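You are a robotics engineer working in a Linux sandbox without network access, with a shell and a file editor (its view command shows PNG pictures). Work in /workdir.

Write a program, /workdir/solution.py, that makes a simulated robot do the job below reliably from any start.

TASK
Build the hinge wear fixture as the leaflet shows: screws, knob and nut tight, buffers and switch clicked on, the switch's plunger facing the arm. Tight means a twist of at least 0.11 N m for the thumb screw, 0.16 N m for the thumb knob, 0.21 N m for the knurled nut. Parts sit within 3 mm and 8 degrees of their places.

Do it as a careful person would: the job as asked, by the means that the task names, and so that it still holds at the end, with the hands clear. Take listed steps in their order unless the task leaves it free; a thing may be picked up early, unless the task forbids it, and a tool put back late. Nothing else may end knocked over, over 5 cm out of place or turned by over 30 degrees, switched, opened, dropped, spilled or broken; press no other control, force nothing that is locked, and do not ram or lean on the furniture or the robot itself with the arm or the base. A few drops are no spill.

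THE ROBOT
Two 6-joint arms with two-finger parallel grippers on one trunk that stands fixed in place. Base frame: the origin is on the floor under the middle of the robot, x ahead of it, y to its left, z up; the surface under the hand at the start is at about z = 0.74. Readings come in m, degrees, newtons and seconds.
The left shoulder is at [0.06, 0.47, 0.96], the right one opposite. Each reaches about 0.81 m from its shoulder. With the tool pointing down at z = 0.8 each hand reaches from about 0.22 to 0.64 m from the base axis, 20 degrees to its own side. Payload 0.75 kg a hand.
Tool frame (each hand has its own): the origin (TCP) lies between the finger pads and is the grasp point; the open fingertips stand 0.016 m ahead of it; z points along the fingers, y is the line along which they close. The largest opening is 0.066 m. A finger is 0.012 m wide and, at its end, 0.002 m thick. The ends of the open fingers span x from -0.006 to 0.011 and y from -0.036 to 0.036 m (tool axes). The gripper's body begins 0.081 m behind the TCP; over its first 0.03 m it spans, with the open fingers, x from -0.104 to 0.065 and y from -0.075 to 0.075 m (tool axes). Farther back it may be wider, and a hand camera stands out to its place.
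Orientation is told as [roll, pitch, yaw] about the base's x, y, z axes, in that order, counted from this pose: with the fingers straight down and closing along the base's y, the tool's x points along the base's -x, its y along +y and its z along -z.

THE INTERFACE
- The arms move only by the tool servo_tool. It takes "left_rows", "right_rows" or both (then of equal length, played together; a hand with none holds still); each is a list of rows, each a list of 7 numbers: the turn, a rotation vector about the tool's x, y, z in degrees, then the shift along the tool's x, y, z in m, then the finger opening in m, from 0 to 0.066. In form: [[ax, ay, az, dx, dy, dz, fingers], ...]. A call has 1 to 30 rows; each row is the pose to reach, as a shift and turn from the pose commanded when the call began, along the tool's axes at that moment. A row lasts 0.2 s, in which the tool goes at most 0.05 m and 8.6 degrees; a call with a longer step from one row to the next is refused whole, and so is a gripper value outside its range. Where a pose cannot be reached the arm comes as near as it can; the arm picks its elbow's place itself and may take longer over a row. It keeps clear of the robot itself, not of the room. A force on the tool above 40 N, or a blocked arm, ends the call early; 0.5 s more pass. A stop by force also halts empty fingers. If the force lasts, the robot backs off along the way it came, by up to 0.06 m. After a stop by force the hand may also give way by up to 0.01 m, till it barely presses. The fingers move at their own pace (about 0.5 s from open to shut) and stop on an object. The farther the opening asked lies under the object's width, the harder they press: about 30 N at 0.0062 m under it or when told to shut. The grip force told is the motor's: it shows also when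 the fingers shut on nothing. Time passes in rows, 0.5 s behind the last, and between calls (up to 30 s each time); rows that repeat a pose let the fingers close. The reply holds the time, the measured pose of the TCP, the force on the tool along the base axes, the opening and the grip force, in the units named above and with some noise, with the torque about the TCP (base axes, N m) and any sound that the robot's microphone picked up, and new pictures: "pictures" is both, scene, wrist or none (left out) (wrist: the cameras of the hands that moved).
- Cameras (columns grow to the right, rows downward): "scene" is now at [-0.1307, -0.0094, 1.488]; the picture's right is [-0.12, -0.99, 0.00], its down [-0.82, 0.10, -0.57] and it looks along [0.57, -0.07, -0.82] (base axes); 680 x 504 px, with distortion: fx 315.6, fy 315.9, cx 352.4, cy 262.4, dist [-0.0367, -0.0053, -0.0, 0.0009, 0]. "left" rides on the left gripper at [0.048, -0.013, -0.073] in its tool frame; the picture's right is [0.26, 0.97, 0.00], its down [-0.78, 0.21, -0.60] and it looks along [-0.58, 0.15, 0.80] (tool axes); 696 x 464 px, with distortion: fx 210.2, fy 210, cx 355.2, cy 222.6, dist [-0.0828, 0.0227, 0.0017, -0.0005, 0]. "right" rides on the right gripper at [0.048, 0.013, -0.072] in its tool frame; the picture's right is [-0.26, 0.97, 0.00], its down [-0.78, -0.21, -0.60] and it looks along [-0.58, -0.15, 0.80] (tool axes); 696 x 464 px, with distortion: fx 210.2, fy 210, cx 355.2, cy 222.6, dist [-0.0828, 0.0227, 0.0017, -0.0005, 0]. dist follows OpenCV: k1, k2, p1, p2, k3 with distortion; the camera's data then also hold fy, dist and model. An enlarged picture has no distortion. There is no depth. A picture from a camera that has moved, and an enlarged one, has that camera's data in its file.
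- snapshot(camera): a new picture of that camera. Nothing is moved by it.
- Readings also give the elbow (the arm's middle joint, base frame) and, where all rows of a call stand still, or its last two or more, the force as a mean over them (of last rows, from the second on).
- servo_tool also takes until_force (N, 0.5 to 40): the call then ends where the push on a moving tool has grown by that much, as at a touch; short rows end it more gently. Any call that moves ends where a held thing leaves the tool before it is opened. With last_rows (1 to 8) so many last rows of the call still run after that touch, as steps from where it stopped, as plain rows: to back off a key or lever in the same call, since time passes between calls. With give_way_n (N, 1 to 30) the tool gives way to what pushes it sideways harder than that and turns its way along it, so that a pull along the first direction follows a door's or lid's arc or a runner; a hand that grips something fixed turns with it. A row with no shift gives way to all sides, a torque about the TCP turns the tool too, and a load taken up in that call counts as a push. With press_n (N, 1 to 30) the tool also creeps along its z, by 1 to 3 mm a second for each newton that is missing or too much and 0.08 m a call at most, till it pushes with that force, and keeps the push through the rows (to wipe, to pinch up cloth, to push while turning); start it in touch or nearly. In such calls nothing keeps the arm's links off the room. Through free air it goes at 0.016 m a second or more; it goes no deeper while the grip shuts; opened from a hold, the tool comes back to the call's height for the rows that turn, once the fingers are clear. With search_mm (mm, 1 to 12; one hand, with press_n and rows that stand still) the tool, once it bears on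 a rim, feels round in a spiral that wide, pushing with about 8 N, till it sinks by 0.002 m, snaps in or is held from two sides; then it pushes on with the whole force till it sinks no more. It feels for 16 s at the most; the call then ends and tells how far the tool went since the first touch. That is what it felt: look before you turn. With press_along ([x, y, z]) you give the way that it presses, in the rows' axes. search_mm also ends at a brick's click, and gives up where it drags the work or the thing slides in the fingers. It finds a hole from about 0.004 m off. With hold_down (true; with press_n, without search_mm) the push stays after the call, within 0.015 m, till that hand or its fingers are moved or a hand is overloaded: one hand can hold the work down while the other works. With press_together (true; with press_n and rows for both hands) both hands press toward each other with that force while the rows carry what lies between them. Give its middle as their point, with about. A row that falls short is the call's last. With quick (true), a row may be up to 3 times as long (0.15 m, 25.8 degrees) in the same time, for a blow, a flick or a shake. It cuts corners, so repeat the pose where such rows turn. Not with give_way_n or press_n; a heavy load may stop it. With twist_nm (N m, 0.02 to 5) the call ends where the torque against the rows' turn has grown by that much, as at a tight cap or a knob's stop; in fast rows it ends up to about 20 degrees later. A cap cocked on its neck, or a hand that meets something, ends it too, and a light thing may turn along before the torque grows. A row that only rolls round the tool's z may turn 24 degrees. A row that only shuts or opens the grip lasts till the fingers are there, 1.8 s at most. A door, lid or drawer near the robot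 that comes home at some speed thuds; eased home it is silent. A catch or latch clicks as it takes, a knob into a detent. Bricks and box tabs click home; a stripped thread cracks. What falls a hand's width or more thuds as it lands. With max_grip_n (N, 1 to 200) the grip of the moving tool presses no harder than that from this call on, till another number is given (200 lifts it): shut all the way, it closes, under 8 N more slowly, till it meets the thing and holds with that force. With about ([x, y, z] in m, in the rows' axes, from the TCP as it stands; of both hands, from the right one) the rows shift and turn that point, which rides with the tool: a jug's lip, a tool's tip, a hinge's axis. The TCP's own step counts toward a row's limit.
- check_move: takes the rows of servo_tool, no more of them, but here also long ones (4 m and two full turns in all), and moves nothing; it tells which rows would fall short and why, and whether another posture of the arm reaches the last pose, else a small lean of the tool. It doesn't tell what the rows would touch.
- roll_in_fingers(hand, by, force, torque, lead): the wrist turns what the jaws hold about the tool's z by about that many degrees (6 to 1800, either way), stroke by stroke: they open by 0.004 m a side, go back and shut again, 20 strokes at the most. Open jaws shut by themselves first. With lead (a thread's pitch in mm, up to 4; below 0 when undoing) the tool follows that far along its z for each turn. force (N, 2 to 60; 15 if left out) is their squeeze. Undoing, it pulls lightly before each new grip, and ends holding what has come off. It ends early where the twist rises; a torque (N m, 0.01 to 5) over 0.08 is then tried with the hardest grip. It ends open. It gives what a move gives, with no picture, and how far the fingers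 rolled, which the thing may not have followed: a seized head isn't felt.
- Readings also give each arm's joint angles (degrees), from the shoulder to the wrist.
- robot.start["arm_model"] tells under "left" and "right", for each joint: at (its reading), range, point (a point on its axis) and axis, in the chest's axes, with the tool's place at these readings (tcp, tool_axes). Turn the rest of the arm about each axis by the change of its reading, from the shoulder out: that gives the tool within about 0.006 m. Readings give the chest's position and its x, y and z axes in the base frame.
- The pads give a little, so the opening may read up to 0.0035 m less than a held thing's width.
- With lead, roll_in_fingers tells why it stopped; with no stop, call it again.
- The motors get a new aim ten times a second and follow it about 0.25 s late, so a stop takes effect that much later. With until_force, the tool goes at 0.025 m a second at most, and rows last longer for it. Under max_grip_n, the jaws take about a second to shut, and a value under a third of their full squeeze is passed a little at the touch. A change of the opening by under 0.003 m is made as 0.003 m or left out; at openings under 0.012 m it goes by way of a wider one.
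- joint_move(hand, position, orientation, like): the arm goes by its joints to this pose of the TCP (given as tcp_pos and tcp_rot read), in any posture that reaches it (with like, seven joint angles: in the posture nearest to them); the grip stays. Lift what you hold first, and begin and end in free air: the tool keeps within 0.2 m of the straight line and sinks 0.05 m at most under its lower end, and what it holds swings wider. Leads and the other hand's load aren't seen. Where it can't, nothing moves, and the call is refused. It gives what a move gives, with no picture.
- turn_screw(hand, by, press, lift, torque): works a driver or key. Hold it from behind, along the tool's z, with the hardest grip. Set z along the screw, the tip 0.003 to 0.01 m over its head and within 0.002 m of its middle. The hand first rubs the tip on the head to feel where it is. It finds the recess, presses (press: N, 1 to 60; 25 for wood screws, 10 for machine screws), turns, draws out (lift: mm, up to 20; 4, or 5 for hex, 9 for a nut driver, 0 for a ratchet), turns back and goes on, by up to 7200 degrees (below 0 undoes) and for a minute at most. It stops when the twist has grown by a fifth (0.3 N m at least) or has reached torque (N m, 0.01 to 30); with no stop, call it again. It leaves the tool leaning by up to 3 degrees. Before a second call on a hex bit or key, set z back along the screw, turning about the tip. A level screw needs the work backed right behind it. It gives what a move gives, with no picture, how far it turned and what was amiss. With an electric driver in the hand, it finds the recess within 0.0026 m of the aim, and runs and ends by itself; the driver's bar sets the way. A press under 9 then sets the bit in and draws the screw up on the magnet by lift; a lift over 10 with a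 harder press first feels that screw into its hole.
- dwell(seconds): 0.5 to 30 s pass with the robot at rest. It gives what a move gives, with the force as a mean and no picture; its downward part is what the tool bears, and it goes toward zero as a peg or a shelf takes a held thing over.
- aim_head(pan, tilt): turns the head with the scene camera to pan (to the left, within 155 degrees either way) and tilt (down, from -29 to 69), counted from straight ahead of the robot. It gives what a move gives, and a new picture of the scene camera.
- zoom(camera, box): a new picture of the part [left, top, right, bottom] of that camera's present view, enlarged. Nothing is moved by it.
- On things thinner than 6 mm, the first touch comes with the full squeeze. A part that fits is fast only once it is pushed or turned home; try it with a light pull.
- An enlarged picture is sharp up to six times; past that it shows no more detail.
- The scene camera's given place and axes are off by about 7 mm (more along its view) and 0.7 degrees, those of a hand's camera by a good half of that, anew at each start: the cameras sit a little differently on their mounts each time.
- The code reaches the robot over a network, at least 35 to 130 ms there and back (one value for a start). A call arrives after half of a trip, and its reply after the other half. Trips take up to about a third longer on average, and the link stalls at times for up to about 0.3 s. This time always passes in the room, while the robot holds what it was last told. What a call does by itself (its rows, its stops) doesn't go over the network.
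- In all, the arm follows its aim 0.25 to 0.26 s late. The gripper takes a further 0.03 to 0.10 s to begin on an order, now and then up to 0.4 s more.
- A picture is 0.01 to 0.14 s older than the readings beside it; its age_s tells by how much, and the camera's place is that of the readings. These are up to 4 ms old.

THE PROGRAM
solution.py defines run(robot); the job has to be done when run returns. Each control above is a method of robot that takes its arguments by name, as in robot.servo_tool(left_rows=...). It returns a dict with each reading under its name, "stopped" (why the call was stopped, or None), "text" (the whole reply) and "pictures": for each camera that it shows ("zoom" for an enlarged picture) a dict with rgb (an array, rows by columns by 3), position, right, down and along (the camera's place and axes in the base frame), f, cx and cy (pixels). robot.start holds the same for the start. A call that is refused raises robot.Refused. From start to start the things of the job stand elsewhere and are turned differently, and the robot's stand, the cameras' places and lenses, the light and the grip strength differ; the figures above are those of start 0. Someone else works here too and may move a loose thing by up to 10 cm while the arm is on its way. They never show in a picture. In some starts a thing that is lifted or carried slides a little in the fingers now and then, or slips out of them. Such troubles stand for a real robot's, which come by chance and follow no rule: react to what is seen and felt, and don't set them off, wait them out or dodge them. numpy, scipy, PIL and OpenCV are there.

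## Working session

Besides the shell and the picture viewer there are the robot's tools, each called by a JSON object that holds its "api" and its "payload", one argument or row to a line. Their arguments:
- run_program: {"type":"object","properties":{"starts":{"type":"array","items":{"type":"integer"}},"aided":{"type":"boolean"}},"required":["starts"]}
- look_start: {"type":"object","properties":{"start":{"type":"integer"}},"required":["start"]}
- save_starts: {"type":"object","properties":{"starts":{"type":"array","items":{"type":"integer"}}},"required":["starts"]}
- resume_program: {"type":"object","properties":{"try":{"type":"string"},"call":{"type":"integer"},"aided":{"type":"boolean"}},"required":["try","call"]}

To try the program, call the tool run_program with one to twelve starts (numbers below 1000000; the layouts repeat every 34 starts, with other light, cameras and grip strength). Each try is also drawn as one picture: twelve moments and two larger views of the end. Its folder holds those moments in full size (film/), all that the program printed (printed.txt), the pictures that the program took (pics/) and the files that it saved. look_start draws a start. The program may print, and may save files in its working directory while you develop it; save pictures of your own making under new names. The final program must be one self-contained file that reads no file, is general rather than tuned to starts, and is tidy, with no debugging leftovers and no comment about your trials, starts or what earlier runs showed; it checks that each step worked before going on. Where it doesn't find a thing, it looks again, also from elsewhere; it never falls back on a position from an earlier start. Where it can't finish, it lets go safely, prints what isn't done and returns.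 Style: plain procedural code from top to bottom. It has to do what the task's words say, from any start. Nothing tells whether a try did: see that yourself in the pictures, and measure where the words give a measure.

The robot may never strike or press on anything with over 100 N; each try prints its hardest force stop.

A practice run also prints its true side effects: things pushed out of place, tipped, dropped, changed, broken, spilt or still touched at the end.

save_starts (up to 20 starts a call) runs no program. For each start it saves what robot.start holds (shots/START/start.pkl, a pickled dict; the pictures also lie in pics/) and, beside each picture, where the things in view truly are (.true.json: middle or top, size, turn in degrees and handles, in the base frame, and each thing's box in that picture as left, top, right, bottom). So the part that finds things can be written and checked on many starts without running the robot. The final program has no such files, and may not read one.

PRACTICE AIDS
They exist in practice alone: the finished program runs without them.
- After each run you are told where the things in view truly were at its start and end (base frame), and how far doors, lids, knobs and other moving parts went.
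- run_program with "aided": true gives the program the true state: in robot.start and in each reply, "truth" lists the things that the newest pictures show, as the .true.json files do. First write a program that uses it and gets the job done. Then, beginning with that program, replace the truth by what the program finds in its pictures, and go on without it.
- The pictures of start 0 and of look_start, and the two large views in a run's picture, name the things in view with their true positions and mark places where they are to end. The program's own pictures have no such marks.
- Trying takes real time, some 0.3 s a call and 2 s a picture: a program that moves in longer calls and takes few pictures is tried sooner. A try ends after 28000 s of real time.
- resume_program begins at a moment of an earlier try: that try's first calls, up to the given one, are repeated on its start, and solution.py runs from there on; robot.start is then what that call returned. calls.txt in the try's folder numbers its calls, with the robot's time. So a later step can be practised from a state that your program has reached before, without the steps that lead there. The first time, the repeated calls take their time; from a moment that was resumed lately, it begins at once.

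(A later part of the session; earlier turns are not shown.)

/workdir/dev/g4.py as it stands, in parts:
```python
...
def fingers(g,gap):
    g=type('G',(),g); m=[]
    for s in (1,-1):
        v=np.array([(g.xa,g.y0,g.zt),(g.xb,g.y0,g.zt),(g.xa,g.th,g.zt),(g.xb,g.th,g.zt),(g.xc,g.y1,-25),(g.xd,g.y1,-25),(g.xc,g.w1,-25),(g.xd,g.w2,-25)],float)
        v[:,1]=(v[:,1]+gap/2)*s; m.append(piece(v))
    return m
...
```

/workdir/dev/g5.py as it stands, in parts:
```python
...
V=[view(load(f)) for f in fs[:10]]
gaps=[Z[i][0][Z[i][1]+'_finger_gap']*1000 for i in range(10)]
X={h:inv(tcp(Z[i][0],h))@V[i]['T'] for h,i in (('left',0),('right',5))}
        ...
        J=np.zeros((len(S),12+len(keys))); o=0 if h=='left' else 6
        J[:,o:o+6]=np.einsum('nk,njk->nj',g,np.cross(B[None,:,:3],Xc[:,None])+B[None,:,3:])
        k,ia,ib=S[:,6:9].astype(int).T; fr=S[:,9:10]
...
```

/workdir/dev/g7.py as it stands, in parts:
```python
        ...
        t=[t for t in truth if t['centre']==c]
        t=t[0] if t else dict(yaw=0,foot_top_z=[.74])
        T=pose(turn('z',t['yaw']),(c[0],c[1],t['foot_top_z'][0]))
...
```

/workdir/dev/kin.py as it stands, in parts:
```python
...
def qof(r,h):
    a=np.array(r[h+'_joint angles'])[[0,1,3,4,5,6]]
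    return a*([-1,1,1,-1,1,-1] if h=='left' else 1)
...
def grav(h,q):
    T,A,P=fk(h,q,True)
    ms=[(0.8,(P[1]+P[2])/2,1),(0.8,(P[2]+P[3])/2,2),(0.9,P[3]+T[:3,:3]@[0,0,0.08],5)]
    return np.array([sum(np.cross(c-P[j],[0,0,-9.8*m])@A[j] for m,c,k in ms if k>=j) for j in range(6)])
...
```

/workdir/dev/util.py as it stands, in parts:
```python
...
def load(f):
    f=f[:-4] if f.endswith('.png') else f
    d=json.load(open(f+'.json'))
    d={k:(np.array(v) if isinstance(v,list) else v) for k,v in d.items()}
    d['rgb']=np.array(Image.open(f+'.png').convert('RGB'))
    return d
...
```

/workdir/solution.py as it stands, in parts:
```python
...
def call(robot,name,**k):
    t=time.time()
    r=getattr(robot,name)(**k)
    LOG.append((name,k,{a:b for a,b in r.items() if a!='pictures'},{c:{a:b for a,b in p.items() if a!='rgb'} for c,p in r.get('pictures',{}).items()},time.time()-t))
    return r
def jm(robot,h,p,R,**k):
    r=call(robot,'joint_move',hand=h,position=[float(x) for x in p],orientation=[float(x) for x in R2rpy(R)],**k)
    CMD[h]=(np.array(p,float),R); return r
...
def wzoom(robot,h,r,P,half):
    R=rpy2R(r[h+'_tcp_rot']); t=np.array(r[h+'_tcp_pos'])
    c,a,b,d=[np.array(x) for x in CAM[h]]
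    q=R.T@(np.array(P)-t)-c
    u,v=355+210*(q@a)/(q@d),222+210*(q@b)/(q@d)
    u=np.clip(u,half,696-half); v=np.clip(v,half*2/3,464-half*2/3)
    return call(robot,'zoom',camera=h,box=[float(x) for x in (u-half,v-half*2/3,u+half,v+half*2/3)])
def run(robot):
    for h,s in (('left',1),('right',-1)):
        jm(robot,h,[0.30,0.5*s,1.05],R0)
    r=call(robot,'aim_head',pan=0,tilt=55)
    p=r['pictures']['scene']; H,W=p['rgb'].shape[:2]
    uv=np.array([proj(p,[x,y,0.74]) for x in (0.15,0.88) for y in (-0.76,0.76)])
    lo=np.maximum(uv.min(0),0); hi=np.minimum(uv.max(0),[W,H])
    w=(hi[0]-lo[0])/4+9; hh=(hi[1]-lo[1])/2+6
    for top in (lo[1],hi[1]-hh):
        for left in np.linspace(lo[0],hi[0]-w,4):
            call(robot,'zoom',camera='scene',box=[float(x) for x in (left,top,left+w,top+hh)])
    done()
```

View /tmp/m.png

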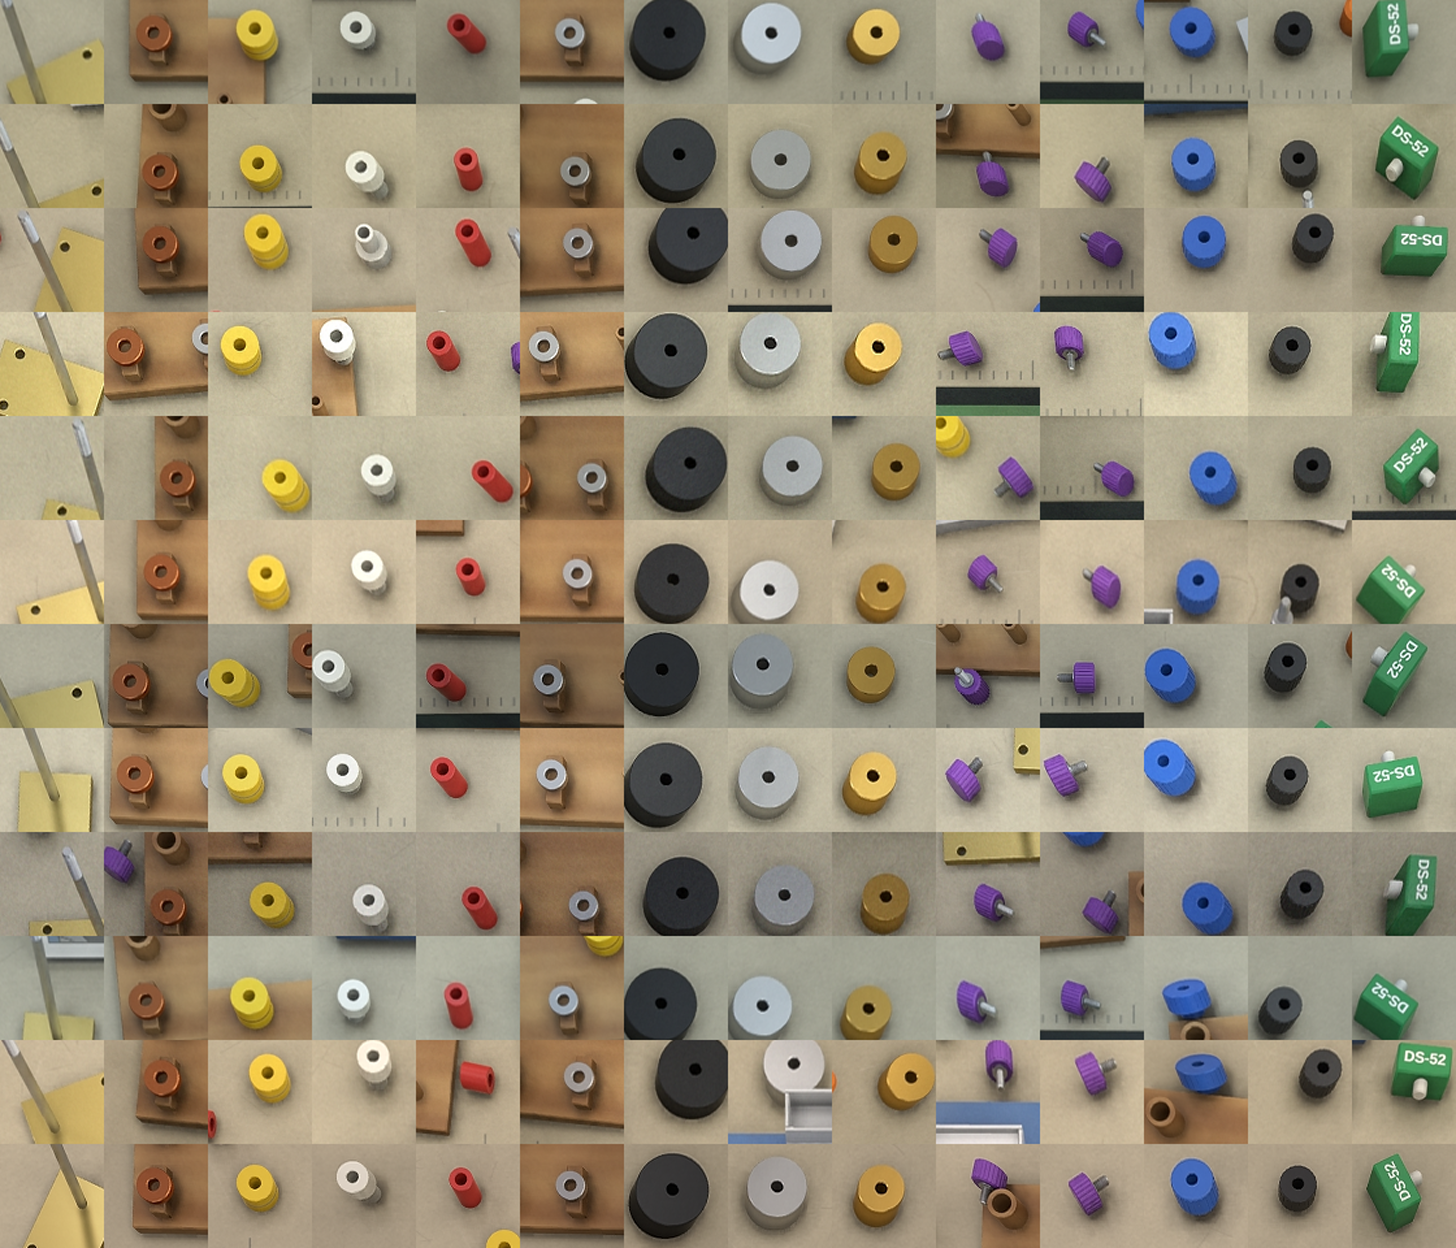

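```bash
mkdir -p /workdir/src; cd /workdir/src; cat > p1_geom.py <<'EOF'
"""Builds the hinge wear fixture.

Lengths are in mm and angles in degrees. Poses are 4 x 4 matrices in the base frame, with z counted
from the table top. Things are found by fitting the outlines of their shapes to the pictures.
"""
from types import SimpleNamespace as Record

import cv2
import numpy as np
from scipy.spatial import ConvexHull
from scipy.spatial.transform import Rotation

TABLE_HEIGHT = 740.0
HANDS = ("left", "right")
state = Record()


class Trouble(Exception):
    """A step did not work."""


# ---------------------------------------------------------------------------------------- poses

def shift(x=0.0, y=0.0, z=0.0):
    x, y, z = np.broadcast_arrays(x, y, z)
    T = np.tile(np.eye(4), x.shape + (1, 1))
    T[..., 0, 3], T[..., 1, 3], T[..., 2, 3] = x, y, z
    return T


def turn(axis, angle):
    angle = np.radians(angle)
    i, j = {"x": (1, 2), "y": (2, 0), "z": (0, 1)}[axis]
    T = np.tile(np.eye(4), np.shape(angle) + (1, 1))
    T[..., i, i] = T[..., j, j] = np.cos(angle)
    T[..., j, i], T[..., i, j] = np.sin(angle), -np.sin(angle)
    return T


def pose(R, position):
    T = shift(*position)
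    T[:3, :3] = R
    return T


inverse = np.linalg.inv
length = np.linalg.norm


def moved(T, points):
    return np.asarray(points, float) @ T[:3, :3].T + T[:3, 3]


def from_twist(x):
    """The pose of a rotation vector and a shift."""
    return pose(Rotation.from_rotvec(x[:3], degrees=True).as_matrix(), x[3:])


def to_twist(T):
    return np.concatenate([Rotation.from_matrix(T[..., :3, :3]).as_rotvec(degrees=True), T[..., :3, 3]], -1)


def angle_between(a, b):
    return np.degrees(np.arctan2(length(np.cross(a, b), axis=-1), np.sum(a * b, -1)))


def lean(T):
    return angle_between(T[..., :3, 2], np.array([0, 0, 1.0]))


def heading(v):
    return np.degrees(np.arctan2(v[..., 1], v[..., 0]))


def wrapped(angle):
    return (angle + 180) % 360 - 180


def aligning(a, b):
    """The smallest rotation that takes the direction a to b."""
    axis = np.cross(a, b)
    return from_twist(np.r_[axis / max(length(axis), 1e-9) * angle_between(a, b), 0, 0, 0])


# --------------------------------------------------------------------------------------- shapes

def solid(points, seen=True, opaque=True):
    """A convex piece of a shape."""
    points = np.asarray(points, float)
    hull = ConvexHull(points)
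    faces = hull.equations
    edges = [(corners[k - 1], corners[k - 2], f, others[k])
             for f, (corners, others) in enumerate(zip(hull.simplices, hull.neighbors)) for k in range(3)
             if others[k] > f and faces[f, :3] @ faces[others[k], :3] < 1 - 1e-9]
    return Record(points=points, middle=points.mean(0), faces=faces, edges=np.array(edges), seen=seen,
                  opaque=opaque, planes=np.unique(faces.round(6), axis=0))


def mark(points, facing=1):
    """A closed line on a face that looks up or down, such as the rim of a hole."""
    return Record(points=points, middle=points.mean(0), planes=None, facing=facing, seen=True, opaque=False)


def box(x0, x1, y0, y1, z0, z1, bevel=0):
    if bevel:
        c = bevel
        return (box(x0, x1, y0 + c, y1 - c, z0 + c, z1 - c) + box(x0 + c, x1 - c, y0, y1, z0 + c, z1 - c)
                + box(x0 + c, x1 - c, y0 + c, y1 - c, z0, z1))
    return [(x, y, z) for x in (x0, x1) for y in (y0, y1) for z in (z0, z1)]


def circle(r, z, x=0, y=0):
    a = np.arange(32) * np.pi / 16
    return np.c_[x + r * np.cos(a), y + r * np.sin(a), np.full(32, z)]


def cylinder(r, z0, z1, bevel=0, x=0, y=0):
    rings = [(r - bevel, z0), (r, z0 + bevel), (r, z1 - bevel), (r - bevel, z1)] if bevel else [(r, z0), (r, z1)]
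    return np.vstack([circle(a, z, x, y) for a, z in rings])


def corners(shape):
    return np.vstack([piece.points for piece in shape])


EOF
cat > p2_shapes.py <<'EOF'
def ring_shape(r, height, bore, bevel=0.4):
    return [solid(cylinder(r, 0, height, bevel)), mark(circle(bore, height)), mark(circle(bore, 0), -1)]


def finger_shape(opening):
    shape = []
    for side in (1, -1):
        g = opening / 2
        neck = box(-15.2, 17.3, g + 3.9, g + 14, -25, -25) + box(-12, 14, g + 20, g + 20, -25, -25)
        shape.append(solid(np.array(box(-1.15, 8.85, g, g + 1.65, 16, 16) + neck) * [1, side, 1]))
    return shape


PIN_X, STUD_X, HOLE_X, HOLE_Y, POST_X, POST_Y = -85.0, 85.0, -123.0, 20.0, 128.1, 50.0
FIXTURE = [solid(box(-155, 155, -75, 75, 1.7, 16.2, 2.8)),
           solid(box(-140.8, -53.2, -30.8, 30.8, 16, 42.5), opaque=False),
           solid(box(-140, -54, -30, 30, 16, 39.4), seen=False),
           solid(box(-3.3, 43.3, 37.7, 66.3, 16, 54.9)),
           solid(box(73.2, 97, -24.5, 24.5, 16, 61.6))]
for _side in (1, -1):
    FIXTURE += [solid(box(73.2, 97, 19.8 * _side, 25 * _side, 61.6, 69)),
                solid(cylinder(7.85, 15, 55.2, 0.8, POST_X, POST_Y * _side)),
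                solid(cylinder(3.85, 54, 67, 1, POST_X, POST_Y * _side)),
                mark(circle(3, 39.5, HOLE_X, HOLE_Y * _side))]


EOF
cat > p3_fit.py <<'EOF'
# --------------------------------------------------------------------------- fitting to pictures

def make_view(rgb, T, f, centre):
    """A pinhole picture taken from the pose T."""
    soft = cv2.GaussianBlur(rgb.astype(np.float32), (0, 0), 0.8)
    r, g, b = cv2.split(soft)
    return Record(rgb=rgb, soft=soft, T=T, f=f, centre=np.array(centre, float), blockers=[],
                  layers=np.dstack([(r + g + b) / 3, r - b, 1.2 * g - 0.6 * (r + b)]))


def told_pose(picture):
    u, _, vt = np.linalg.svd(np.stack([picture["right"], picture["down"], picture["along"]], 1))
    return pose(u @ vt, np.array(picture["position"]) * 1000 - [0, 0, TABLE_HEIGHT])


def project(view, points):
    local = moved(inverse(view.T), points)
    return local[..., :2] / np.maximum(local[..., 2:], 1) * view.f + view.centre


def hidden(shape, eye, points, margin):
    """Which points the shape, grown by the margin, hides from the eye."""
    result = np.zeros(len(points), bool)
    for piece in shape:
        if piece.opaque:
            normals, offsets = piece.planes[:, :3], piece.planes[:, 3] - margin
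            a, b = normals @ eye + offsets, points @ normals.T + offsets
            crossing = a / np.where(a == b, 1e-9, a - b)
            enter = np.where(a > 0, np.where(b < 0, crossing, 2), 0).max(1)
            result |= enter < np.where((a <= 0) & (b > 0), crossing, 1).min(1)
    return result


def outline(shape, eye, step):
    """Points on the shape's visible outline, and the outline's outward normals as seen from the eye."""
    found = []
    for k, piece in enumerate(shape): #D
    #F for piece in shape:
        sight = eye - piece.middle
        if piece.planes is not None and piece.seen:
            front = piece.faces[:, :3] @ eye + piece.faces[:, 3] > 0
            first, second = piece.edges[front[piece.edges[:, 2]] != front[piece.edges[:, 3]], :2].T
        elif piece.planes is None and sight[2] * piece.facing > 0.2 * length(sight):
            first = np.arange(len(piece.points))
            second = np.roll(first, 1)
        else:
            continue
        a, b = piece.points[first], piece.points[second]
        normals = np.cross(a - eye, b - eye)
        spans = length(normals, axis=1) / length(a - eye, axis=1) / length(b - eye, axis=1)
        normals *= np.sign(normals @ sight)[:, None]
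        ends = np.cumsum(spans)
        places = np.arange(step / 2, ends[-1] if len(ends) else 0, step)
        i = np.searchsorted(ends, places)
        found.append(np.c_[b[i] + (a[i] - b[i]) * ((ends[i] - places) / spans[i])[:, None], normals[i]])
        found[-1] = np.c_[found[-1], np.full(len(i), k), second[i], first[i], (ends[i] - places) / spans[i]] #D
    found = np.vstack(found)
    found = found[~hidden(shape, eye, found[:, :3], -0.2)]
    state.raw = found #D
    return found[:, :3], found[:, 3:6]


def edge_profiles(view, shape, T, reach):
    """The picture's contrast across the shape's outline, up to reach pixels to either side."""
    M = inverse(view.T) @ T
    points, normals = outline(shape, inverse(M)[:3, 3], (3 if view.f < 800 else 5) / view.f)
    points = moved(T, points)
    pixels = project(view, points)
    keep = np.all((pixels > 3) & (pixels < np.array(view.rgb.shape[1::-1]) - 4), axis=1)
    for other, where, margin in view.blockers:
        back = inverse(where)
        keep[keep] = ~hidden(other, moved(back, view.T[:3, 3]), moved(back, points[keep]), margin)
    if keep.sum() < 8:
        return None
    state.raw = state.raw[keep] #D
    points, pixels, normals = points[keep], pixels[keep], (normals[keep] @ M[:3, :3].T)[:, :2]
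    normals /= length(normals, axis=1)[:, None]
    across = pixels[:, None] + normals[:, None] * np.arange(-reach - 1, reach + 2)[:, None]
    values = sum(cv2.remap(view.layers, (across + k * normals[:, None, ::-1] * [-1, 1]).astype(np.float32), None,
                           cv2.INTER_LINEAR, borderMode=cv2.BORDER_REPLICATE) for k in (-1.5, 0, 1.5)) / 3
    contrast = length(values[:, 2:] - values[:, :-2], axis=2) / (values[:, :, 0].mean(1)[:, None] + 40)
    local = moved(inverse(view.T), points)
    slopes = np.c_[normals, -(normals * local[:, :2]).sum(1) / local[:, 2]] * view.f / local[:, 2:]
    slopes = slopes @ view.T[:3, :3].T
    return Record(points=points, pixels=pixels, normals=normals, contrast=contrast, slopes=slopes)


def freedom(centre, turns, shifts, frame=np.eye(4)):
    """The likely errors of a pose: turns about the centre and shifts, along the frame's axes."""
    axes = frame[:3, :3].T
    turns, shifts = axes * np.reshape(turns, (-1, 1)), axes * np.reshape(shifts, (-1, 1))
    return np.vstack([np.c_[turns, np.cross(centre, np.radians(turns))], np.c_[0 * shifts, shifts]])


def fit(view, shape, T, errors, search=0, widths=(6, 3, 1.5, 1)):
    """Moves the shape from the pose T, within its likely errors, onto the picture's edges."""
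    def jacobian(edges):
        motions = np.cross(np.radians(errors[None, :, :3]), edges.points[:, None]) + errors[None, :, 3:]
        return np.einsum("nk,njk->nj", edges.slopes, motions)

    def stepped(T, dx):
        x = dx @ errors
        centre = T[:3, 3]
        return shift(*centre + x[3:] + np.cross(np.radians(x[:3]), centre)) @ from_twist(np.r_[x[:3], -0 * centre]) \
            @ shift(*-centre) @ T

    missed = Record(T=T, support=0.0, count=0)
    x, unit = np.zeros(len(errors)), np.eye(len(errors))
    if search:
        edges = edge_profiles(view, shape, T, search)
        if edges is None:
            return missed
        votes = cv2.GaussianBlur(cv2.dilate(np.minimum(edges.contrast, 0.25), np.ones((1, 3))), (7, 1), 1.5)
        steps = np.linspace(-0.7 * search, 0.7 * search, min(2 * search, 41))
        steps = np.stack(np.meshgrid(steps, steps), -1).reshape(-1, 2)
        cells = np.clip(np.rint(steps @ edges.normals.T).astype(int) + search, 0, 2 * search)
        best = steps[votes[np.arange(len(votes)), cells].sum(1).argmax()]
        J = jacobian(edges)
        x = np.linalg.solve(J.T @ J / 50 + unit, J.T @ (edges.normals @ best) / 50)
        T = stepped(T, x)
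    for width in widths:
        reach = int(3 * width + 2)
        edges = edge_profiles(view, shape, T, reach)
        if edges is None:
            return missed
        a, b, c = edges.contrast[:, :-2], edges.contrast[:, 1:-1], edges.contrast[:, 2:]
        peak = (b > a) & (b >= c) & (b > 0.04)
        offsets = np.arange(1 - reach, reach) + 0.5 * peak * (a - c) / np.minimum(a - 2 * b + c, -1e-9)
        J, dx = jacobian(edges), 0 * x
        for _ in range(4):
            pull = peak * np.minimum(b, 0.3) * np.exp(-0.5 * ((offsets - (J @ dx)[:, None]) / width) ** 2)
            weights = pull.sum(1) / (pull.sum(1) + 0.05)
            misses = (pull * offsets).sum(1) / (pull.sum(1) + 1e-9)
            weighted = J.T * weights / (4 * width ** 2)
            dx = np.linalg.solve(weighted @ J + unit, weighted @ misses - x)
        x, T = x + dx, stepped(T, dx)
    return Record(T=T, support=float(np.mean(weights > 0.5)), count=len(weights), strain=length(x),
                  edges=edges, weights=weights, J=J, r=misses - J @ dx, raw=state.raw, #D
                  spread=errors.T @ inverse(weighted @ J + unit) @ errors)


EOF
cat > p4_arm.py <<'EOF'
# ----------------------------------------------------------------------------------------- arms

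SHOULDER = {"left": np.array([60, 470, 220.0]), "right": np.array([60, -470, 220.0])}
JOINT_SIGNS = {"left": np.array([-1, 1, 1, -1, 1, -1]), "right": np.ones(6)}
JOINT_AXES = "zyyzyz"
LINKS = [shift(), shift(60, 0, 300), shift(0, 0, 300), shift(), shift(), shift(0, 0, 199.4)]
UPPER_ARM, FOREARM, HAND_LENGTH = np.hypot(60, 300), 300.0, 199.4
TOOL_DOWN = turn("y", 180)
FULL_OPENING = 66.0


def link_poses(hand, q):
    """The poses behind each of the six joints, and the tool's."""
    T, poses = shift(*SHOULDER[hand]), []
    for j in range(6):
        poses.append(T @ turn(JOINT_AXES[j], q[..., j]))
        T = poses[-1] @ LINKS[j]
    return poses + [T]


def forward(hand, q):
    return link_poses(hand, q)[6]


def backward(hand, T):
    """The joint angles for tool poses; NaN where they are out of reach."""
    wrist = T[..., :3, 3] - HAND_LENGTH * T[..., :3, 2] - SHOULDER[hand]
    radius = length(wrist[..., :2], axis=-1)
    bend = (radius ** 2 + wrist[..., 2] ** 2 - UPPER_ARM ** 2 - FOREARM ** 2) / (2 * UPPER_ARM * FOREARM)
    bend = np.arccos(np.where(abs(bend) < 1, bend, np.nan))
    upper = np.arctan2(radius, wrist[..., 2]) - np.arctan2(FOREARM * np.sin(bend), UPPER_ARM + FOREARM * np.cos(bend))
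    offset = np.degrees(np.arctan2(60, 300))
    q1, q2, q3 = heading(wrist), np.degrees(upper) - offset, np.degrees(bend) + offset
    R = turn("y", -q2 - q3) @ turn("z", -q1) @ T
    q5 = np.degrees(np.arccos(np.clip(R[..., 2, 2], -1, 1)))
    return np.stack([q1, q2, q3, heading(R[..., :2, 2]), q5, heading(R[..., 2, :2] * [-1, 1])], -1)


def jacobian(hand, q):
    """The tool's turn and shift for one degree of each joint."""
    poses = link_poses(hand, q)
    axes = np.array([T[:3, "xyz".index(axis)] for T, axis in zip(poses, JOINT_AXES)])
    levers = poses[6][:3, 3] - np.array([T[:3, 3] for T in poses[:6]])
    return np.vstack([axes.T, np.radians(np.cross(axes, levers)).T])


def weight_torques(q):
    """What the arm's own weight loads its joints with, in N m."""
    upper, fore = np.radians(q[..., 1]), np.radians(q[..., 1] + q[..., 2])
    roll, pitch = np.radians(q[..., 3]), np.radians(q[..., 4])
    hand = 0.7 * (np.sin(fore) * np.cos(pitch) + np.cos(fore) * np.sin(pitch) * np.cos(roll))
    elbow = hand + 3.8 * np.sin(fore)
    shoulder = elbow + 20.6 * (0.06 * np.cos(upper) + 0.3 * np.sin(upper))
    wrist = 0.7 * (np.cos(fore) * np.sin(pitch) + np.sin(fore) * np.cos(pitch) * np.cos(roll))
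    return np.stack([0 * upper, shoulder, elbow, -0.7 * np.sin(fore) * np.sin(pitch) * np.sin(roll), wrist,
                     0 * upper], -1)


def read_joints(hand, reply):
    """The joint angles, refined by the finer readings of the tool's and the elbow's place."""
    q = np.array(reply[hand + "_joint angles"])[[0, 1, 3, 4, 5, 6]] * JOINT_SIGNS[hand]
    poses, J = link_poses(hand, q), jacobian(hand, q)
    tool, elbow = (np.array(reply[hand + key]) * 1000 - [0, 0, TABLE_HEIGHT] for key in ("_tcp_pos", "_elbow"))
    R = Rotation.from_euler("xyz", reply[hand + "_tcp_rot"], degrees=True).as_matrix() @ TOOL_DOWN[:3, :3]
    swing = np.radians(np.cross(J[:3].T, poses[2][:3, 3] - SHOULDER[hand])).T * [1, 1, 0, 0, 0, 0]
    A = np.vstack([J[3:] / 0.1, swing / 0.1, J[:3] / 0.04, np.eye(6) / 0.04])
    b = np.r_[(tool - poses[6][:3, 3]) / 0.1, (elbow - poses[2][:3, 3]) / 0.1,
              Rotation.from_matrix(R @ poses[6][:3, :3].T).as_rotvec(degrees=True) / 0.04, np.zeros(6)]
    return q + np.linalg.lstsq(A, b, rcond=None)[0]


def take_readings(reply):
    state.reply = reply
    for hand, arm in state.arms.items():
        arm.q = read_joints(hand, reply)
        arm.gap = reply[hand + "_finger_gap"] * 1000
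    return reply


def joint_errors(errors, q):
    return errors[6:12] + errors[12:18] * weight_torques(q)


def base_error(hand, errors):
    return shift(*SHOULDER[hand]) @ from_twist(errors[:6]) @ shift(*-SHOULDER[hand])


def true_tool(hand, q=None, errors=None):
    """Where the tool really is at the given, else the present, joint readings."""
    arm = state.arms[hand]
    q, errors = arm.q if q is None else q, arm.errors if errors is None else errors
    return base_error(hand, errors) @ forward(hand, q + joint_errors(errors, q))


def joints_for(hand, T):
    """The joint readings at which the tool really is at the poses T."""
    errors = state.arms[hand].errors
    q = backward(hand, inverse(base_error(hand, errors)) @ T)
    return q - joint_errors(errors, q - errors[6:12])


def droop(q):
    """How far the joints come to rest beyond their command, friction aside."""
    return np.array([0, 0, 0.35, 0, 0.15, 0]) + np.array([0, 0.155, 0, 0, 0, 0]) * weight_torques(q)


def friction(q):
    """How far the joints trail their command by friction."""
    return np.array([0.2, 0, 0.33, 0.3, 0.3, 0.3]) + np.array([0, 0.11, 0, 0, 0, 0]) * abs(weight_torques(q))


def send(commands, **options):
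    """Plays lists of joint commands, one row each, for one or both hands."""
    count = len(next(iter(commands.values())))
    for first in range(0, count, 30):
        rows = {}
        for hand, path in commands.items():
            arm, path = state.arms[hand], np.array(path[first:first + 30])
            steps = to_twist(inverse(forward(hand, arm.command)) @ forward(hand, path)) / [1, 1, 1, 1000, 1000, 1000]
            rows[hand + "_rows"] = [step + [arm.opening / 1000] for step in steps.tolist()]
        reply = take_readings(state.robot.servo_tool(**rows, **options))
        for hand, path in commands.items():
            arm = state.arms[hand]
            arm.command = arm.q.copy() if reply["stopped"] else path[first:first + 30][-1]
        log("send", {h: (state.arms[h].command, state.arms[h].q) for h in commands}, options, reply) #D
        if reply["stopped"]:
            break
    return reply


def spaced(hand, commands, speed):
    """Rows from the present command through the given ones, at that share of the top speed."""
    rows, last = [], state.arms[hand].command
    for q in commands:
        line = np.linspace(last, q, 9)
        T = forward(hand, line)
        steps = to_twist(inverse(T[:-1]) @ T[1:])
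        size = 8 * max(length(steps[:, :3], axis=1).max() / 8.2, length(steps[:, 3:], axis=1).max() / 47)
        rows += list(np.linspace(last, q, int(size / speed) + 2)[1:])
        last = q
    return rows


def aimed(start, goals):
    """Joint commands that bring the joints from start through the goals in spite of droop and friction."""
    goals = np.array(goals)
    ways = np.clip(np.diff(np.vstack([start, goals]), axis=0) / 0.12, -1, 1)
    return goals - droop(goals) + ways * friction(goals)


def travel(hand, goals, speed=0.8, **options):
    """Moves through joint readings."""
    rows = spaced(hand, aimed(state.arms[hand].q, goals), speed)
    return send({hand: rows + rows[-1:]}, **options)


def anchor(hand):
    """Commands the present pose anew, so that the command is known again."""
    arm = state.arms[hand]
    arm.command = arm.q - droop(arm.q)
    T = forward(hand, arm.command)
    angles = Rotation.from_matrix((T @ TOOL_DOWN)[:3, :3]).as_euler("xyz", degrees=True)
    take_readings(state.robot.joint_move(hand=hand, position=((T[:3, 3] + [0, 0, TABLE_HEIGHT]) / 1000).tolist(),
                                         orientation=angles.tolist(), like=list(state.reply[hand + "_joint angles"])))


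def set_opening(hand, opening, **options):
    arm = state.arms[hand]
    arm.opening = min(opening, FULL_OPENING)
    return send({hand: [arm.command] * 3}, **options)


def parking(hand):
    return backward(hand, shift(300, 500 if hand == "left" else -500, 310) @ TOOL_DOWN)


# -------------------------------------------------------------------------------- hand cameras

def camera_pose(hand, q=None, errors=None):
    arm = state.arms[hand]
    errors = arm.errors if errors is None else errors
    return true_tool(hand, q, errors) @ from_twist(errors[18:]) @ arm.mount


def zoomed(camera, bounds, T=None):
    picture = state.robot.zoom(camera=camera, box=[float(x) for x in bounds])["pictures"]["zoom"]
    log("zoom", camera, picture) #D
    return make_view(picture["rgb"], told_pose(picture) if T is None else T, picture["f"],
                     (picture["cx"], picture["cy"]))


def hand_view(hand, points, border):
    """An enlarged picture from the hand's camera around the points, with the fingers marked as in the way."""
    arm = state.arms[hand]
    lens, size = arm.lens, np.array(arm.lens.rgb.shape[1::-1])
    lens.T = camera_pose(hand)
    pixels = project(lens, points)
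    low, high = np.clip(pixels.min(0) - border, 0, size), np.clip(pixels.max(0) + border, 0, size)
    half = size / 2 * np.clip(np.max((high - low) / size), 1 / 5, 1)
    middle = np.clip((low + high) / 2, half, size - half)
    view = zoomed(hand, np.r_[middle - half, middle + half], lens.T)
    view.blockers.append((finger_shape(arm.gap) + finger_roots(arm.gap), true_tool(hand), 1.5))
    return view


def finger_roots(opening):
    g = opening / 2
    return [solid(np.array(box(-16, 18, g + 3, g + 21, -25, -25) + box(-26, 26, g, g + 32, -81, -50)) * [1, side, 1])
            for side in (1, -1)]


def start_up(robot):
    state.robot, state.arms = robot, {}
    for hand in HANDS:
        q, picture = read_joints(hand, robot.start), robot.start["pictures"][hand]
        state.arms[hand] = Record(errors=np.zeros(24), opening=FULL_OPENING, held=None,
                                  mount=inverse(forward(hand, q)) @ told_pose(picture),
                                  lens=make_view(picture["rgb"], None, picture["f"], (picture["cx"], picture["cy"])))
    take_readings(robot.start)
    for hand in HANDS:
        anchor(hand)
        travel(hand, [parking(hand)])


EOF
cat > p5_calib.py <<'EOF'
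# ---------------------------------------------------------------------------------- calibration

# The likely errors of an arm: its base, its joint readings, their growth with load, its camera's mount.
ARM_ERRORS = np.r_[0.4, 0.4, 0.3, 5, 5, 6, 0.01, 0.8, 0.8, 1.5, 1.5, 4,
                   0.001, 0.05, 0.08, 0.2, 0.2, 0.001, 0.5, 0.5, 0.5, 3, 3, 3]


def tool_poses(bearing, tilt, spin):
    """Tool orientations whose fingers lean by tilt from straight down toward the bearing."""
    return turn("z", bearing) @ turn("y", 180 - np.asarray(tilt)) @ turn("z", spin)


def grid(*values):
    return [v.ravel() for v in np.meshgrid(*values, indexing="ij")]


def comfortable(q):
    """Whether joint angles keep away from the limits and from the stretched postures."""
    with np.errstate(invalid="ignore"):
        return np.all((q > [-110, -50, 27, -100, 14, -162]) & (q < [110, 90, 150, 100, 118, 162]), axis=-1)


def sighting(view, found, T, slack):
    """A fit of a thing whose pose is T, with the weights of its errors in the camera's frame."""
    to_camera = inverse(view.T)
    R, p = to_camera[:3, :3], to_camera[:3, 3]
    change = np.block([[R, np.zeros((3, 3))], [np.radians(np.cross(p, R.T).T), R]])
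    noise = change @ found.spread @ change.T + np.diag(np.repeat(slack, 3) ** 2)
    return Record(seen=to_camera @ found.T, weights=inverse(np.linalg.cholesky(noise)))


def solve_calibration():
    """Finds the errors of both arms and the fixture's pose that explain all sightings best."""
    def unpack(x):
        errors = dict(zip(HANDS, x[:48].reshape(2, 24) * ARM_ERRORS))
        return errors, state.first_guess @ from_twist(np.array([0, 0, 3, 20, 20, 0]) * x[[48, 48, 48, 49, 50, 48]])

    def residuals(x):
        errors, fixture = unpack(x)
        result = [x]
        for hand, arm in state.arms.items():
            misses = [inverse(arm.fingers.seen) @ np.eye(4)] if False else []
            mount = from_twist(errors[hand][18:]) @ arm.mount
            result.append(arm.fingers.weights @ to_twist(arm.fingers.seen @ mount))
            if arm.sightings:
                cameras = camera_pose(hand, np.array([s.q for s in arm.sightings]), errors[hand])
                misses = to_twist(np.array([s.seen for s in arm.sightings]) @ inverse(fixture) @ cameras)
                misses = np.einsum("nij,nj->ni", np.array([s.weights for s in arm.sightings]), misses)
                result.append((misses / (1 + np.mean(misses ** 2, 1, keepdims=True) / 4) ** 0.35).ravel())
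        return np.concatenate(result)

    x = state.calibration
    for _ in range(3):
        r = residuals(x)
        J = np.array([residuals(x + 1e-4 * step) - r for step in np.eye(len(x))]).T / 1e-4
        x = x - np.linalg.lstsq(J, r, rcond=None)[0]
    state.calibration = x
    state.calres = residuals(x) #D
    errors, state.fixture = unpack(x)
    for hand, arm in state.arms.items():
        arm.errors = errors[hand]


def sight_fingers(hand):
    set_opening(hand, 30)
    T, shape = true_tool(hand), finger_shape(state.arms[hand].gap)
    view = hand_view(hand, moved(T, corners(shape)), 10)
    view.blockers = [([solid(box(-100, 100, -100, 100, -60, -12))], T, 0)]
    found = fit(view, shape, T, freedom(T[:3, 3], 0.5, 3), search=40, widths=(8, 4, 2, 1, 1))
    show("fingers", view, found) #D
    state.arms[hand].fingers = sighting(view, found, T, (0.1, 0.5))


def calibration_postures(hand, count):
    """Postures as unlike each other as can be, from which the hand's camera sees the fixture."""
    target = moved(state.fixture, [0, 0, 30])
    side, tilt, spin, distance = grid((-50, -25, 0, 25, 50), (0, 15, 30, 45, 60), range(-135, 136, 45), (230, 300, 400))
    T = tool_poses(heading(target - SHOULDER[hand]) + side, tilt, spin)
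    sight = state.arms[hand].mount[:3, 3] + distance[:, None] * [-0.17, 0, 0.985]
    T[:, :3, 3] = target - np.einsum("nij,nj->ni", T[:, :3, :3], sight)
    q = joints_for(hand, T)
    body = np.array([T @ [x, y, -100, 1] for x in (-104, 65) for y in (-75, 75)])
    free = (T[:, 2, 3] > 150) & (body[..., 2].min(0) > 150) & (body[..., 0].max(0) < target[0] + 60)
    q = q[comfortable(q) & free & (abs(q[:, 3]) < 60) & (T[:, 1, 3] * np.sign(SHOULDER[hand][1]) > -80)]
    scaled = q * [2, 2, 1.5, 1, 1.5, 0.6]
    chosen = [np.argmin(length(scaled - scaled.mean(0), axis=1))]
    while len(chosen) < count:
        chosen.append(np.argmax(length(scaled[:, None] - scaled[chosen], axis=2).min(1)))
    return [q[chosen[0]]] + sorted(q[chosen[1:]], key=lambda angles: angles[5])


def calibrate():
    """Learns the errors of both arms from pictures of the fixture."""
    state.first_guess, state.calibration = state.fixture, np.zeros(51)
    for hand, arm in state.arms.items():
        arm.sightings = []
        sight_fingers(hand)
        arm.opening = FULL_OPENING
    solve_calibration()
    for hand, arm in state.arms.items():
        for q in calibration_postures(hand, 10):
            travel(hand, [q])
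            view = hand_view(hand, moved(state.fixture, corners(FIXTURE)), 25)
            errors = np.vstack([freedom(view.T[:3, 3], 3, 10), freedom(state.fixture[:3, 3], 1, 3)])
            found = fit(view, FIXTURE, state.fixture, errors, search=60, widths=(16, 12, 8, 4, 2, 1.2, 1))
            show("calibration", view, found) #D
            if found.support > 0.6 and found.count > 100:
                arm.sightings.append(sighting(view, found, state.fixture, (0.06, 0.25)))
                arm.sightings[-1].q = arm.q
                solve_calibration()
        travel(hand, [parking(hand)])
        if len(arm.sightings) < 4:
            raise Trouble(f"the {hand} hand's camera does not make out the fixture")


EOF
cat > debug.py <<'EOF'
import pickle, time, sys
from PIL import Image
np.set_printoptions(precision=2, suppress=True, linewidth=220)
LOG = []
TEXT = []
T0 = time.time()
state.shown = 0
def say(*a):
    TEXT.append(f"[{getattr(state,'calls',0)}|{time.time()-T0:.0f}s] " + " ".join(str(x) for x in a))
def log(kind, *a):
    if kind == "send":
        r = a[2]
        LOG.append((kind, a[0], a[1], {k: v for k, v in r.items() if k not in ("pictures", "text")}))
        if r["stopped"]: say("STOPPED", r["stopped"], r["text"][:300])
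        for k in r:
            if "sound" in k or "heard" in k: say("SOUND", k, r[k])
def drawn(view, *founds):
    im = view.rgb.copy()
    for found in founds:
        if found is not None and found.count:
            for u, w in zip(project(view, found.edges.points), found.weights):
                cv2.circle(im, tuple(int(a) for a in u * 16), 14, (0, 255, 0) if w > 0.5 else (255, 0, 0), -1, cv2.LINE_AA, 4)
    return im
def show(name, view, *founds):
    im = drawn(view, *founds)
    text = f"{getattr(state,'calls',0)} {name} " + " ".join(f"{f.support:.2f}/{f.count}" for f in founds if f is not None)
    cv2.putText(im, text, (4, 20), 0, 0.7, (255, 0, 255), 2)
    state.shown += 1
    Image.fromarray(im).save(f"v{state.shown:03d}.jpg", quality=85)
    say("view", state.shown, text)
    LOG.append(("view", name, state.calls, view.T, view.f, view.centre, [f and f.T for f in founds], {h: (a.q, a.gap) for h, a in state.arms.items()}))
class Counted:
    def __init__(self, robot):
        self.robot, self.start, self.Refused = robot, robot.start, robot.Refused
        state.calls = getattr(state, "calls", 0)
    def __getattr__(self, name):
        def call(**k):
            r = getattr(self.robot, name)(**k)
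            state.calls += 1
            if "truth" in r and r["truth"]: state.truth = r["truth"]
            return r
        return call
def checkpoint(name):
    keep = {k: v for k, v in vars(state).items() if k not in ("robot", "reply", "raw")}
    pickle.dump(keep, open(f"ck_{state.calls}.pkl", "wb"))
    say("checkpoint", name, state.calls)
    dump()
def restore(robot, path):
    vars(state).update(pickle.load(open(path, "rb")))
    state.robot = robot
    if "left_tcp_pos" in robot.start: take_readings(robot.start)
def dump():
    pickle.dump(LOG, open("log.pkl", "wb")); open("say.txt", "w").write("\n".join(TEXT) + "\n")
def truth_pose(name, k=0):
    t = [t for t in state.truth if t["name"] == name][k]
    return shift(t["centre"][0] * 1000, t["centre"][1] * 1000, t["foot_top_z"][0] * 1000 - 740) @ turn("z", t["yaw"])


EOF
cat > build.py <<'EOF'
import sys, glob, re, os
os.chdir('/workdir/src')
final = len(sys.argv) > 1 and sys.argv[1] == 'final'
files = sorted(glob.glob('p[0-9]*.py'))
text = ''.join(open(f).read() for f in files)
if final:
    text = ''.join(re.sub(r'#F ', '', l) for l in text.splitlines(True) if not l.rstrip().endswith('#D'))
    open('/workdir/solution.py', 'w').write(text.rstrip() + '\n')
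else:
    text += '\n\n' + open('debug.py').read()
    open('/workdir/src/lib.py', 'w').write(text)
    if len(sys.argv) > 1:
        text += open(sys.argv[1]).read() + '''

def run(robot):
    try:
        experiment(Counted(robot))
    except Exception:
        import traceback; say(traceback.format_exc()); print(traceback.format_exc()[-600:])
    finally:
        say("end"); dump()
'''
        open('/workdir/solution.py', 'w').write(text)
EOF
cat > x1.py <<'EOF'
def experiment(robot):
    start_up(robot)
    take_readings(robot.aim_head(pan=0, tilt=55))
    state.fixture = truth_pose("hinge fixture")
    state.fixture[2,3]=0
    calibrate()
    say(state.fixture[:3,3], heading(state.fixture[:3,0]))
    for h,a in state.arms.items(): say(h,len(a.sightings),a.errors)
    say(state.calres.std(), state.calres[51:].reshape(-1,6))
    checkpoint("calibrated")
EOF
python build.py x1.py; python -c "
from lib import *
q=np.array([20,30,70,10,50,-40.]); print(backward('left',forward('left',q)),weight_torques(q))
import sys; sys.path.append('../dev'); import kin; print(kin.grav('left',q), kin.fk('left',q), forward('left',q))
print(parking('left'),parking('right'))
"
```

```text
[ 20.  30.  70.  10.  50. -40.] [ 0.    8.25  4.09 -0.09  0.34  0.  ]
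[ 0.    8.27  4.12 -0.09  0.35  0.  ] [[-0.45 -0.78  0.43  0.61]
 [-0.75  0.59  0.3   0.7 ]
 [-0.49 -0.18 -0.85  0.97]
 [ 0.    0.    0.    1.  ]] [[ -0.45  -0.78   0.43 612.4 ]
 [ -0.75   0.59   0.3  699.28]
 [ -0.49  -0.18  -0.85 227.31]
 [  0.     0.     0.     1.  ]]
[  7.13 -22.22 114.33  -0.    87.9    7.13] [ -7.13 -22.22 114.33   0.    87.9   -7.13]
```

{"api": "run_program", "payload": {
  "starts": [0,8],
  "aided": true
}}

```text
start 0: the program ran to its end; ended at 11 s after 7 calls; force stops 0; side effects: none; picture: runs/009_start0/film.png
truly, at the start (base frame, m): hinge fixture middle [0.505, 0.0, 0.775], turned -90.0 degrees; pin bracket middle [0.723, 0.274, 0.782], turned 116.0 degrees; thrust washer middle [0.37, 0.395, 0.758], turned -90.0 degrees; thrust bearing middle [0.426, 0.203, 0.755], turned -131.0 degrees; door arm middle [0.347, 0.059, 0.772], turned -68.0 degrees; flanged bush middle [0.31, 0.323, 0.749], turned -44.0 degrees; spacer sleeve middle [0.36, 0.469, 0.75], turned 175.0 degrees; top washer middle [0.37, 0.335, 0.758], turned -90.0 degrees; black load disc middle [0.499, -0.228, 0.746], turned -46.0 degrees; silver load disc middle [0.471, -0.461, 0.746], turned -124.0 degrees; gold load disc middle [0.32, -0.371, 0.746], turned 136.0 degrees; thumb screw middle [0.498, 0.379, 0.749], turned 20.0 degrees; thumb screw middle [0.301, 0.249, 0.749], turned -125.0 degrees; thumb knob middle [0.316, 0.196, 0.748], turned 75.0 degrees; knurled nut middle [0.319, -0.123, 0.748], turned -90.0 degrees; count switch middle [0.444, -0.362, 0.753], turned 4.0 degrees
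truly, at the end (base frame, m): hinge fixture middle [0.505, 0.0, 0.775], turned -90.0 degrees; pin bracket middle [0.723, 0.274, 0.782], turned 116.0 degrees; thrust washer middle [0.37, 0.395, 0.758], turned -90.0 degrees; thrust bearing middle [0.426, 0.203, 0.755], turned -131.0 degrees; door arm middle [0.347, 0.059, 0.772], turned -68.0 degrees; flanged bush middle [0.31, 0.323, 0.749], turned -44.0 degrees; spacer sleeve middle [0.36, 0.469, 0.75], turned 175.0 degrees; top washer middle [0.37, 0.335, 0.758], turned -90.0 degrees; black load disc middle [0.499, -0.228, 0.746], turned -46.0 degrees; silver load disc middle [0.471, -0.461, 0.746], turned -124.0 degrees; gold load disc middle [0.32, -0.371, 0.746], turned 136.0 degrees; thumb screw middle [0.498, 0.379, 0.749], turned 20.0 degrees; thumb screw middle [0.301, 0.249, 0.749], turned -125.0 degrees; thumb knob middle [0.316, 0.196, 0.748], turned 75.0 degrees; knurled nut middle [0.319, -0.123, 0.748], turned -90.0 degrees; count switch middle [0.444, -0.362, 0.753], turned 4.0 degrees
^^^^^^^^^^^
  File "solution.py", line 697, in experiment
    calibrate()
    ~~~~~~~~~^^
  File "solution.py", line 613, in calibrate
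    sight_fingers(hand)
    ~~~~~~~~~~~~~^^^^^^
  File "solution.py", line 587, in sight_fingers
    state.arms[hand].fingers = sighting(view, found, T, (0.1, 0.5))
                               ~~~~~~~~^^^^^^^^^^^^^^^^^^^^^^^^^^^^
  File "solution.py", line 544, in sighting
    noise = change @ found.spread @ change.T + np.diag(np.repeat(slack, 3) ** 2)
                     ^^^^^^^^^^^^
AttributeError: 'types.SimpleNamespace' object has no attribute 'spread'

start 8: the program ran to its end; ended at 11 s after 7 calls; force stops 0; side effects: none; picture: runs/009_start8/film.png
truly, at the start (base frame, m): hinge fixture middle [0.622, 0.051, 0.775], turned 93.0 degrees; pin bracket middle [0.624, 0.292, 0.782], turned -2.0 degrees; thrust washer middle [0.438, 0.425, 0.758], turned -92.0 degrees; thrust bearing middle [0.402, 0.196, 0.747], turned -89.0 degrees; door arm middle [0.423, 0.059, 0.772], turned 67.0 degrees; flanged bush middle [0.356, 0.27, 0.749], turned -43.0 degrees; spacer sleeve middle [0.368, 0.382, 0.75], turned -155.0 degrees; top washer middle [0.436, 0.365, 0.758], turned -92.0 degrees; black load disc middle [0.49, -0.449, 0.746], turned 21.0 degrees; silver load disc middle [0.518, -0.201, 0.746], turned 73.0 degrees; gold load disc middle [0.675, -0.397, 0.746], turned 166.0 degrees; thumb screw middle [0.576, 0.352, 0.749], turned -40.0 degrees; thumb screw middle [0.594, 0.443, 0.749], turned -66.0 degrees; thumb knob middle [0.582, 0.554, 0.748], turned 22.0 degrees; knurled nut middle [0.545, -0.315, 0.748], turned 163.0 degrees; count switch middle [0.432, -0.086, 0.753], turned 101.0 degrees
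truly, at the end (base frame, m): hinge fixture middle [0.622, 0.051, 0.775], turned 93.0 degrees; pin bracket middle [0.624, 0.292, 0.782], turned -2.0 degrees; thrust washer middle [0.438, 0.425, 0.758], turned -92.0 degrees; thrust bearing middle [0.402, 0.196, 0.747], turned -89.0 degrees; door arm middle [0.423, 0.059, 0.772], turned 67.0 degrees; flanged bush middle [0.356, 0.27, 0.749], turned -43.0 degrees; spacer sleeve middle [0.368, 0.382, 0.75], turned -155.0 degrees; top washer middle [0.436, 0.365, 0.758], turned -92.0 degrees; black load disc middle [0.49, -0.449, 0.746], turned 21.0 degrees; silver load disc middle [0.518, -0.201, 0.746], turned 73.0 degrees; gold load disc middle [0.675, -0.397, 0.746], turned 166.0 degrees; thumb screw middle [0.576, 0.352, 0.749], turned -40.0 degrees; thumb screw middle [0.594, 0.443, 0.749], turned -66.0 degrees; thumb knob middle [0.582, 0.554, 0.748], turned 22.0 degrees; knurled nut middle [0.545, -0.315, 0.748], turned 163.0 degrees; count switch middle [0.432, -0.086, 0.753], turned 101.0 degrees
^^^^^^^^^^^
  File "solution.py", line 697, in experiment
    calibrate()
    ~~~~~~~~~^^
  File "solution.py", line 613, in calibrate
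    sight_fingers(hand)
    ~~~~~~~~~~~~~^^^^^^
  File "solution.py", line 587, in sight_fingers
    state.arms[hand].fingers = sighting(view, found, T, (0.1, 0.5))
                               ~~~~~~~~^^^^^^^^^^^^^^^^^^^^^^^^^^^^
  File "solution.py", line 544, in sighting
    noise = change @ found.spread @ change.T + np.diag(np.repeat(slack, 3) ** 2)
                     ^^^^^^^^^^^^
AttributeError: 'types.SimpleNamespace' object has no attribute 'spread'
```

```bash
cd /workdir/runs; for d in 009*; do ls $d | head -8; cat $d/say.txt; done
```

```text
calls.txt
film
film.png
log.pkl
pics
printed.txt
say.txt
solution.py
[7|6s] view 1 7 fingers 0.00/0
[7|6s] Traceback (most recent call last):
  File "solution.py", line 706, in run
    experiment(Counted(robot))
    ~~~~~~~~~~^^^^^^^^^^^^^^^^
  File "solution.py", line 697, in experiment
    calibrate()
    ~~~~~~~~~^^
  File "solution.py", line 613, in calibrate
    sight_fingers(hand)
    ~~~~~~~~~~~~~^^^^^^
  File "solution.py", line 587, in sight_fingers
    state.arms[hand].fingers = sighting(view, found, T, (0.1, 0.5))
                               ~~~~~~~~^^^^^^^^^^^^^^^^^^^^^^^^^^^^
  File "solution.py", line 544, in sighting
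    noise = change @ found.spread @ change.T + np.diag(np.repeat(slack, 3) ** 2)
                     ^^^^^^^^^^^^
AttributeError: 'types.SimpleNamespace' object has no attribute 'spread'

[7|6s] end
calls.txt
film
film.png
log.pkl
pics
printed.txt
say.txt
solution.py
[7|6s] view 1 7 fingers 0.00/0
[7|6s] Traceback (most recent call last):
  File "solution.py", line 706, in run
    experiment(Counted(robot))
    ~~~~~~~~~~^^^^^^^^^^^^^^^^
  File "solution.py", line 697, in experiment
    calibrate()
    ~~~~~~~~~^^
  File "solution.py", line 613, in calibrate
    sight_fingers(hand)
    ~~~~~~~~~~~~~^^^^^^
  File "solution.py", line 587, in sight_fingers
    state.arms[hand].fingers = sighting(view, found, T, (0.1, 0.5))
                               ~~~~~~~~^^^^^^^^^^^^^^^^^^^^^^^^^^^^
  File "solution.py", line 544, in sighting
    noise = change @ found.spread @ change.T + np.diag(np.repeat(slack, 3) ** 2)
                     ^^^^^^^^^^^^
AttributeError: 'types.SimpleNamespace' object has no attribute 'spread'

[7|6s] end
```

```bash
cd /workdir/src; python - <<'EOF'
import re
s=open('p5_calib.py').read()
s=s.replace("view.blockers = [([solid(box(-100, 100, -100, 100, -60, -12))], T, 0)]","view.blockers = []")
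s=s.replace("            misses = [inverse(arm.fingers.seen) @ np.eye(4)] if False else []\n","")
open('p5_calib.py','w').write(s)
s=open('debug.py').read()
s=s.replace('''Image.fromarray(im).save(f"v{state.shown:03d}.jpg", quality=85)''','''VIEWS[state.shown] = cv2.imencode(".jpg", im[..., ::-1], [1, 85])[1]''')
s=s.replace("TEXT = []","TEXT = []\nVIEWS = {}")
s=s.replace('''def dump():
''','''def dump():
    pickle.dump(VIEWS, open("views.pkl", "wb"))
''')
open('debug.py','w').write(s)
EOF
cat > /workdir/vw.py <<'EOF'
import sys,pickle,cv2,numpy as np,glob
# vw.py rundir cols scale ids(1-5,7)
d=glob.glob('/workdir/runs/'+sys.argv[1]+'*')[-1]; V=pickle.load(open(d+'/views.pkl','rb')); cols=int(sys.argv[2]); sc=float(sys.argv[3]); ids=[]
for a in sys.argv[4].split(','):
    b=[int(x) for x in a.split('-')]; ids+=range(b[0],b[-1]+1)
ims=[]
for i in ids:
    if i not in V: continue
    m=cv2.resize(cv2.imdecode(V[i],1),None,fx=sc,fy=sc,interpolation=cv2.INTER_AREA); cv2.putText(m,str(i),(3,m.shape[0]-5),0,0.6,(0,255,255),2); ims.append(m)
w=max(m.shape[1] for m in ims);h=max(m.shape[0] for m in ims); W=np.zeros((h*((len(ims)+cols-1)//cols),w*cols,3),np.uint8)
for i,m in enumerate(ims): W[i//cols*h:i//cols*h+m.shape[0],i%cols*w:i%cols*w+m.shape[1]]=m
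cv2.imwrite('/tmp/m.png',W)
EOF
python build.py x1.py
```

```text
(no output)
```

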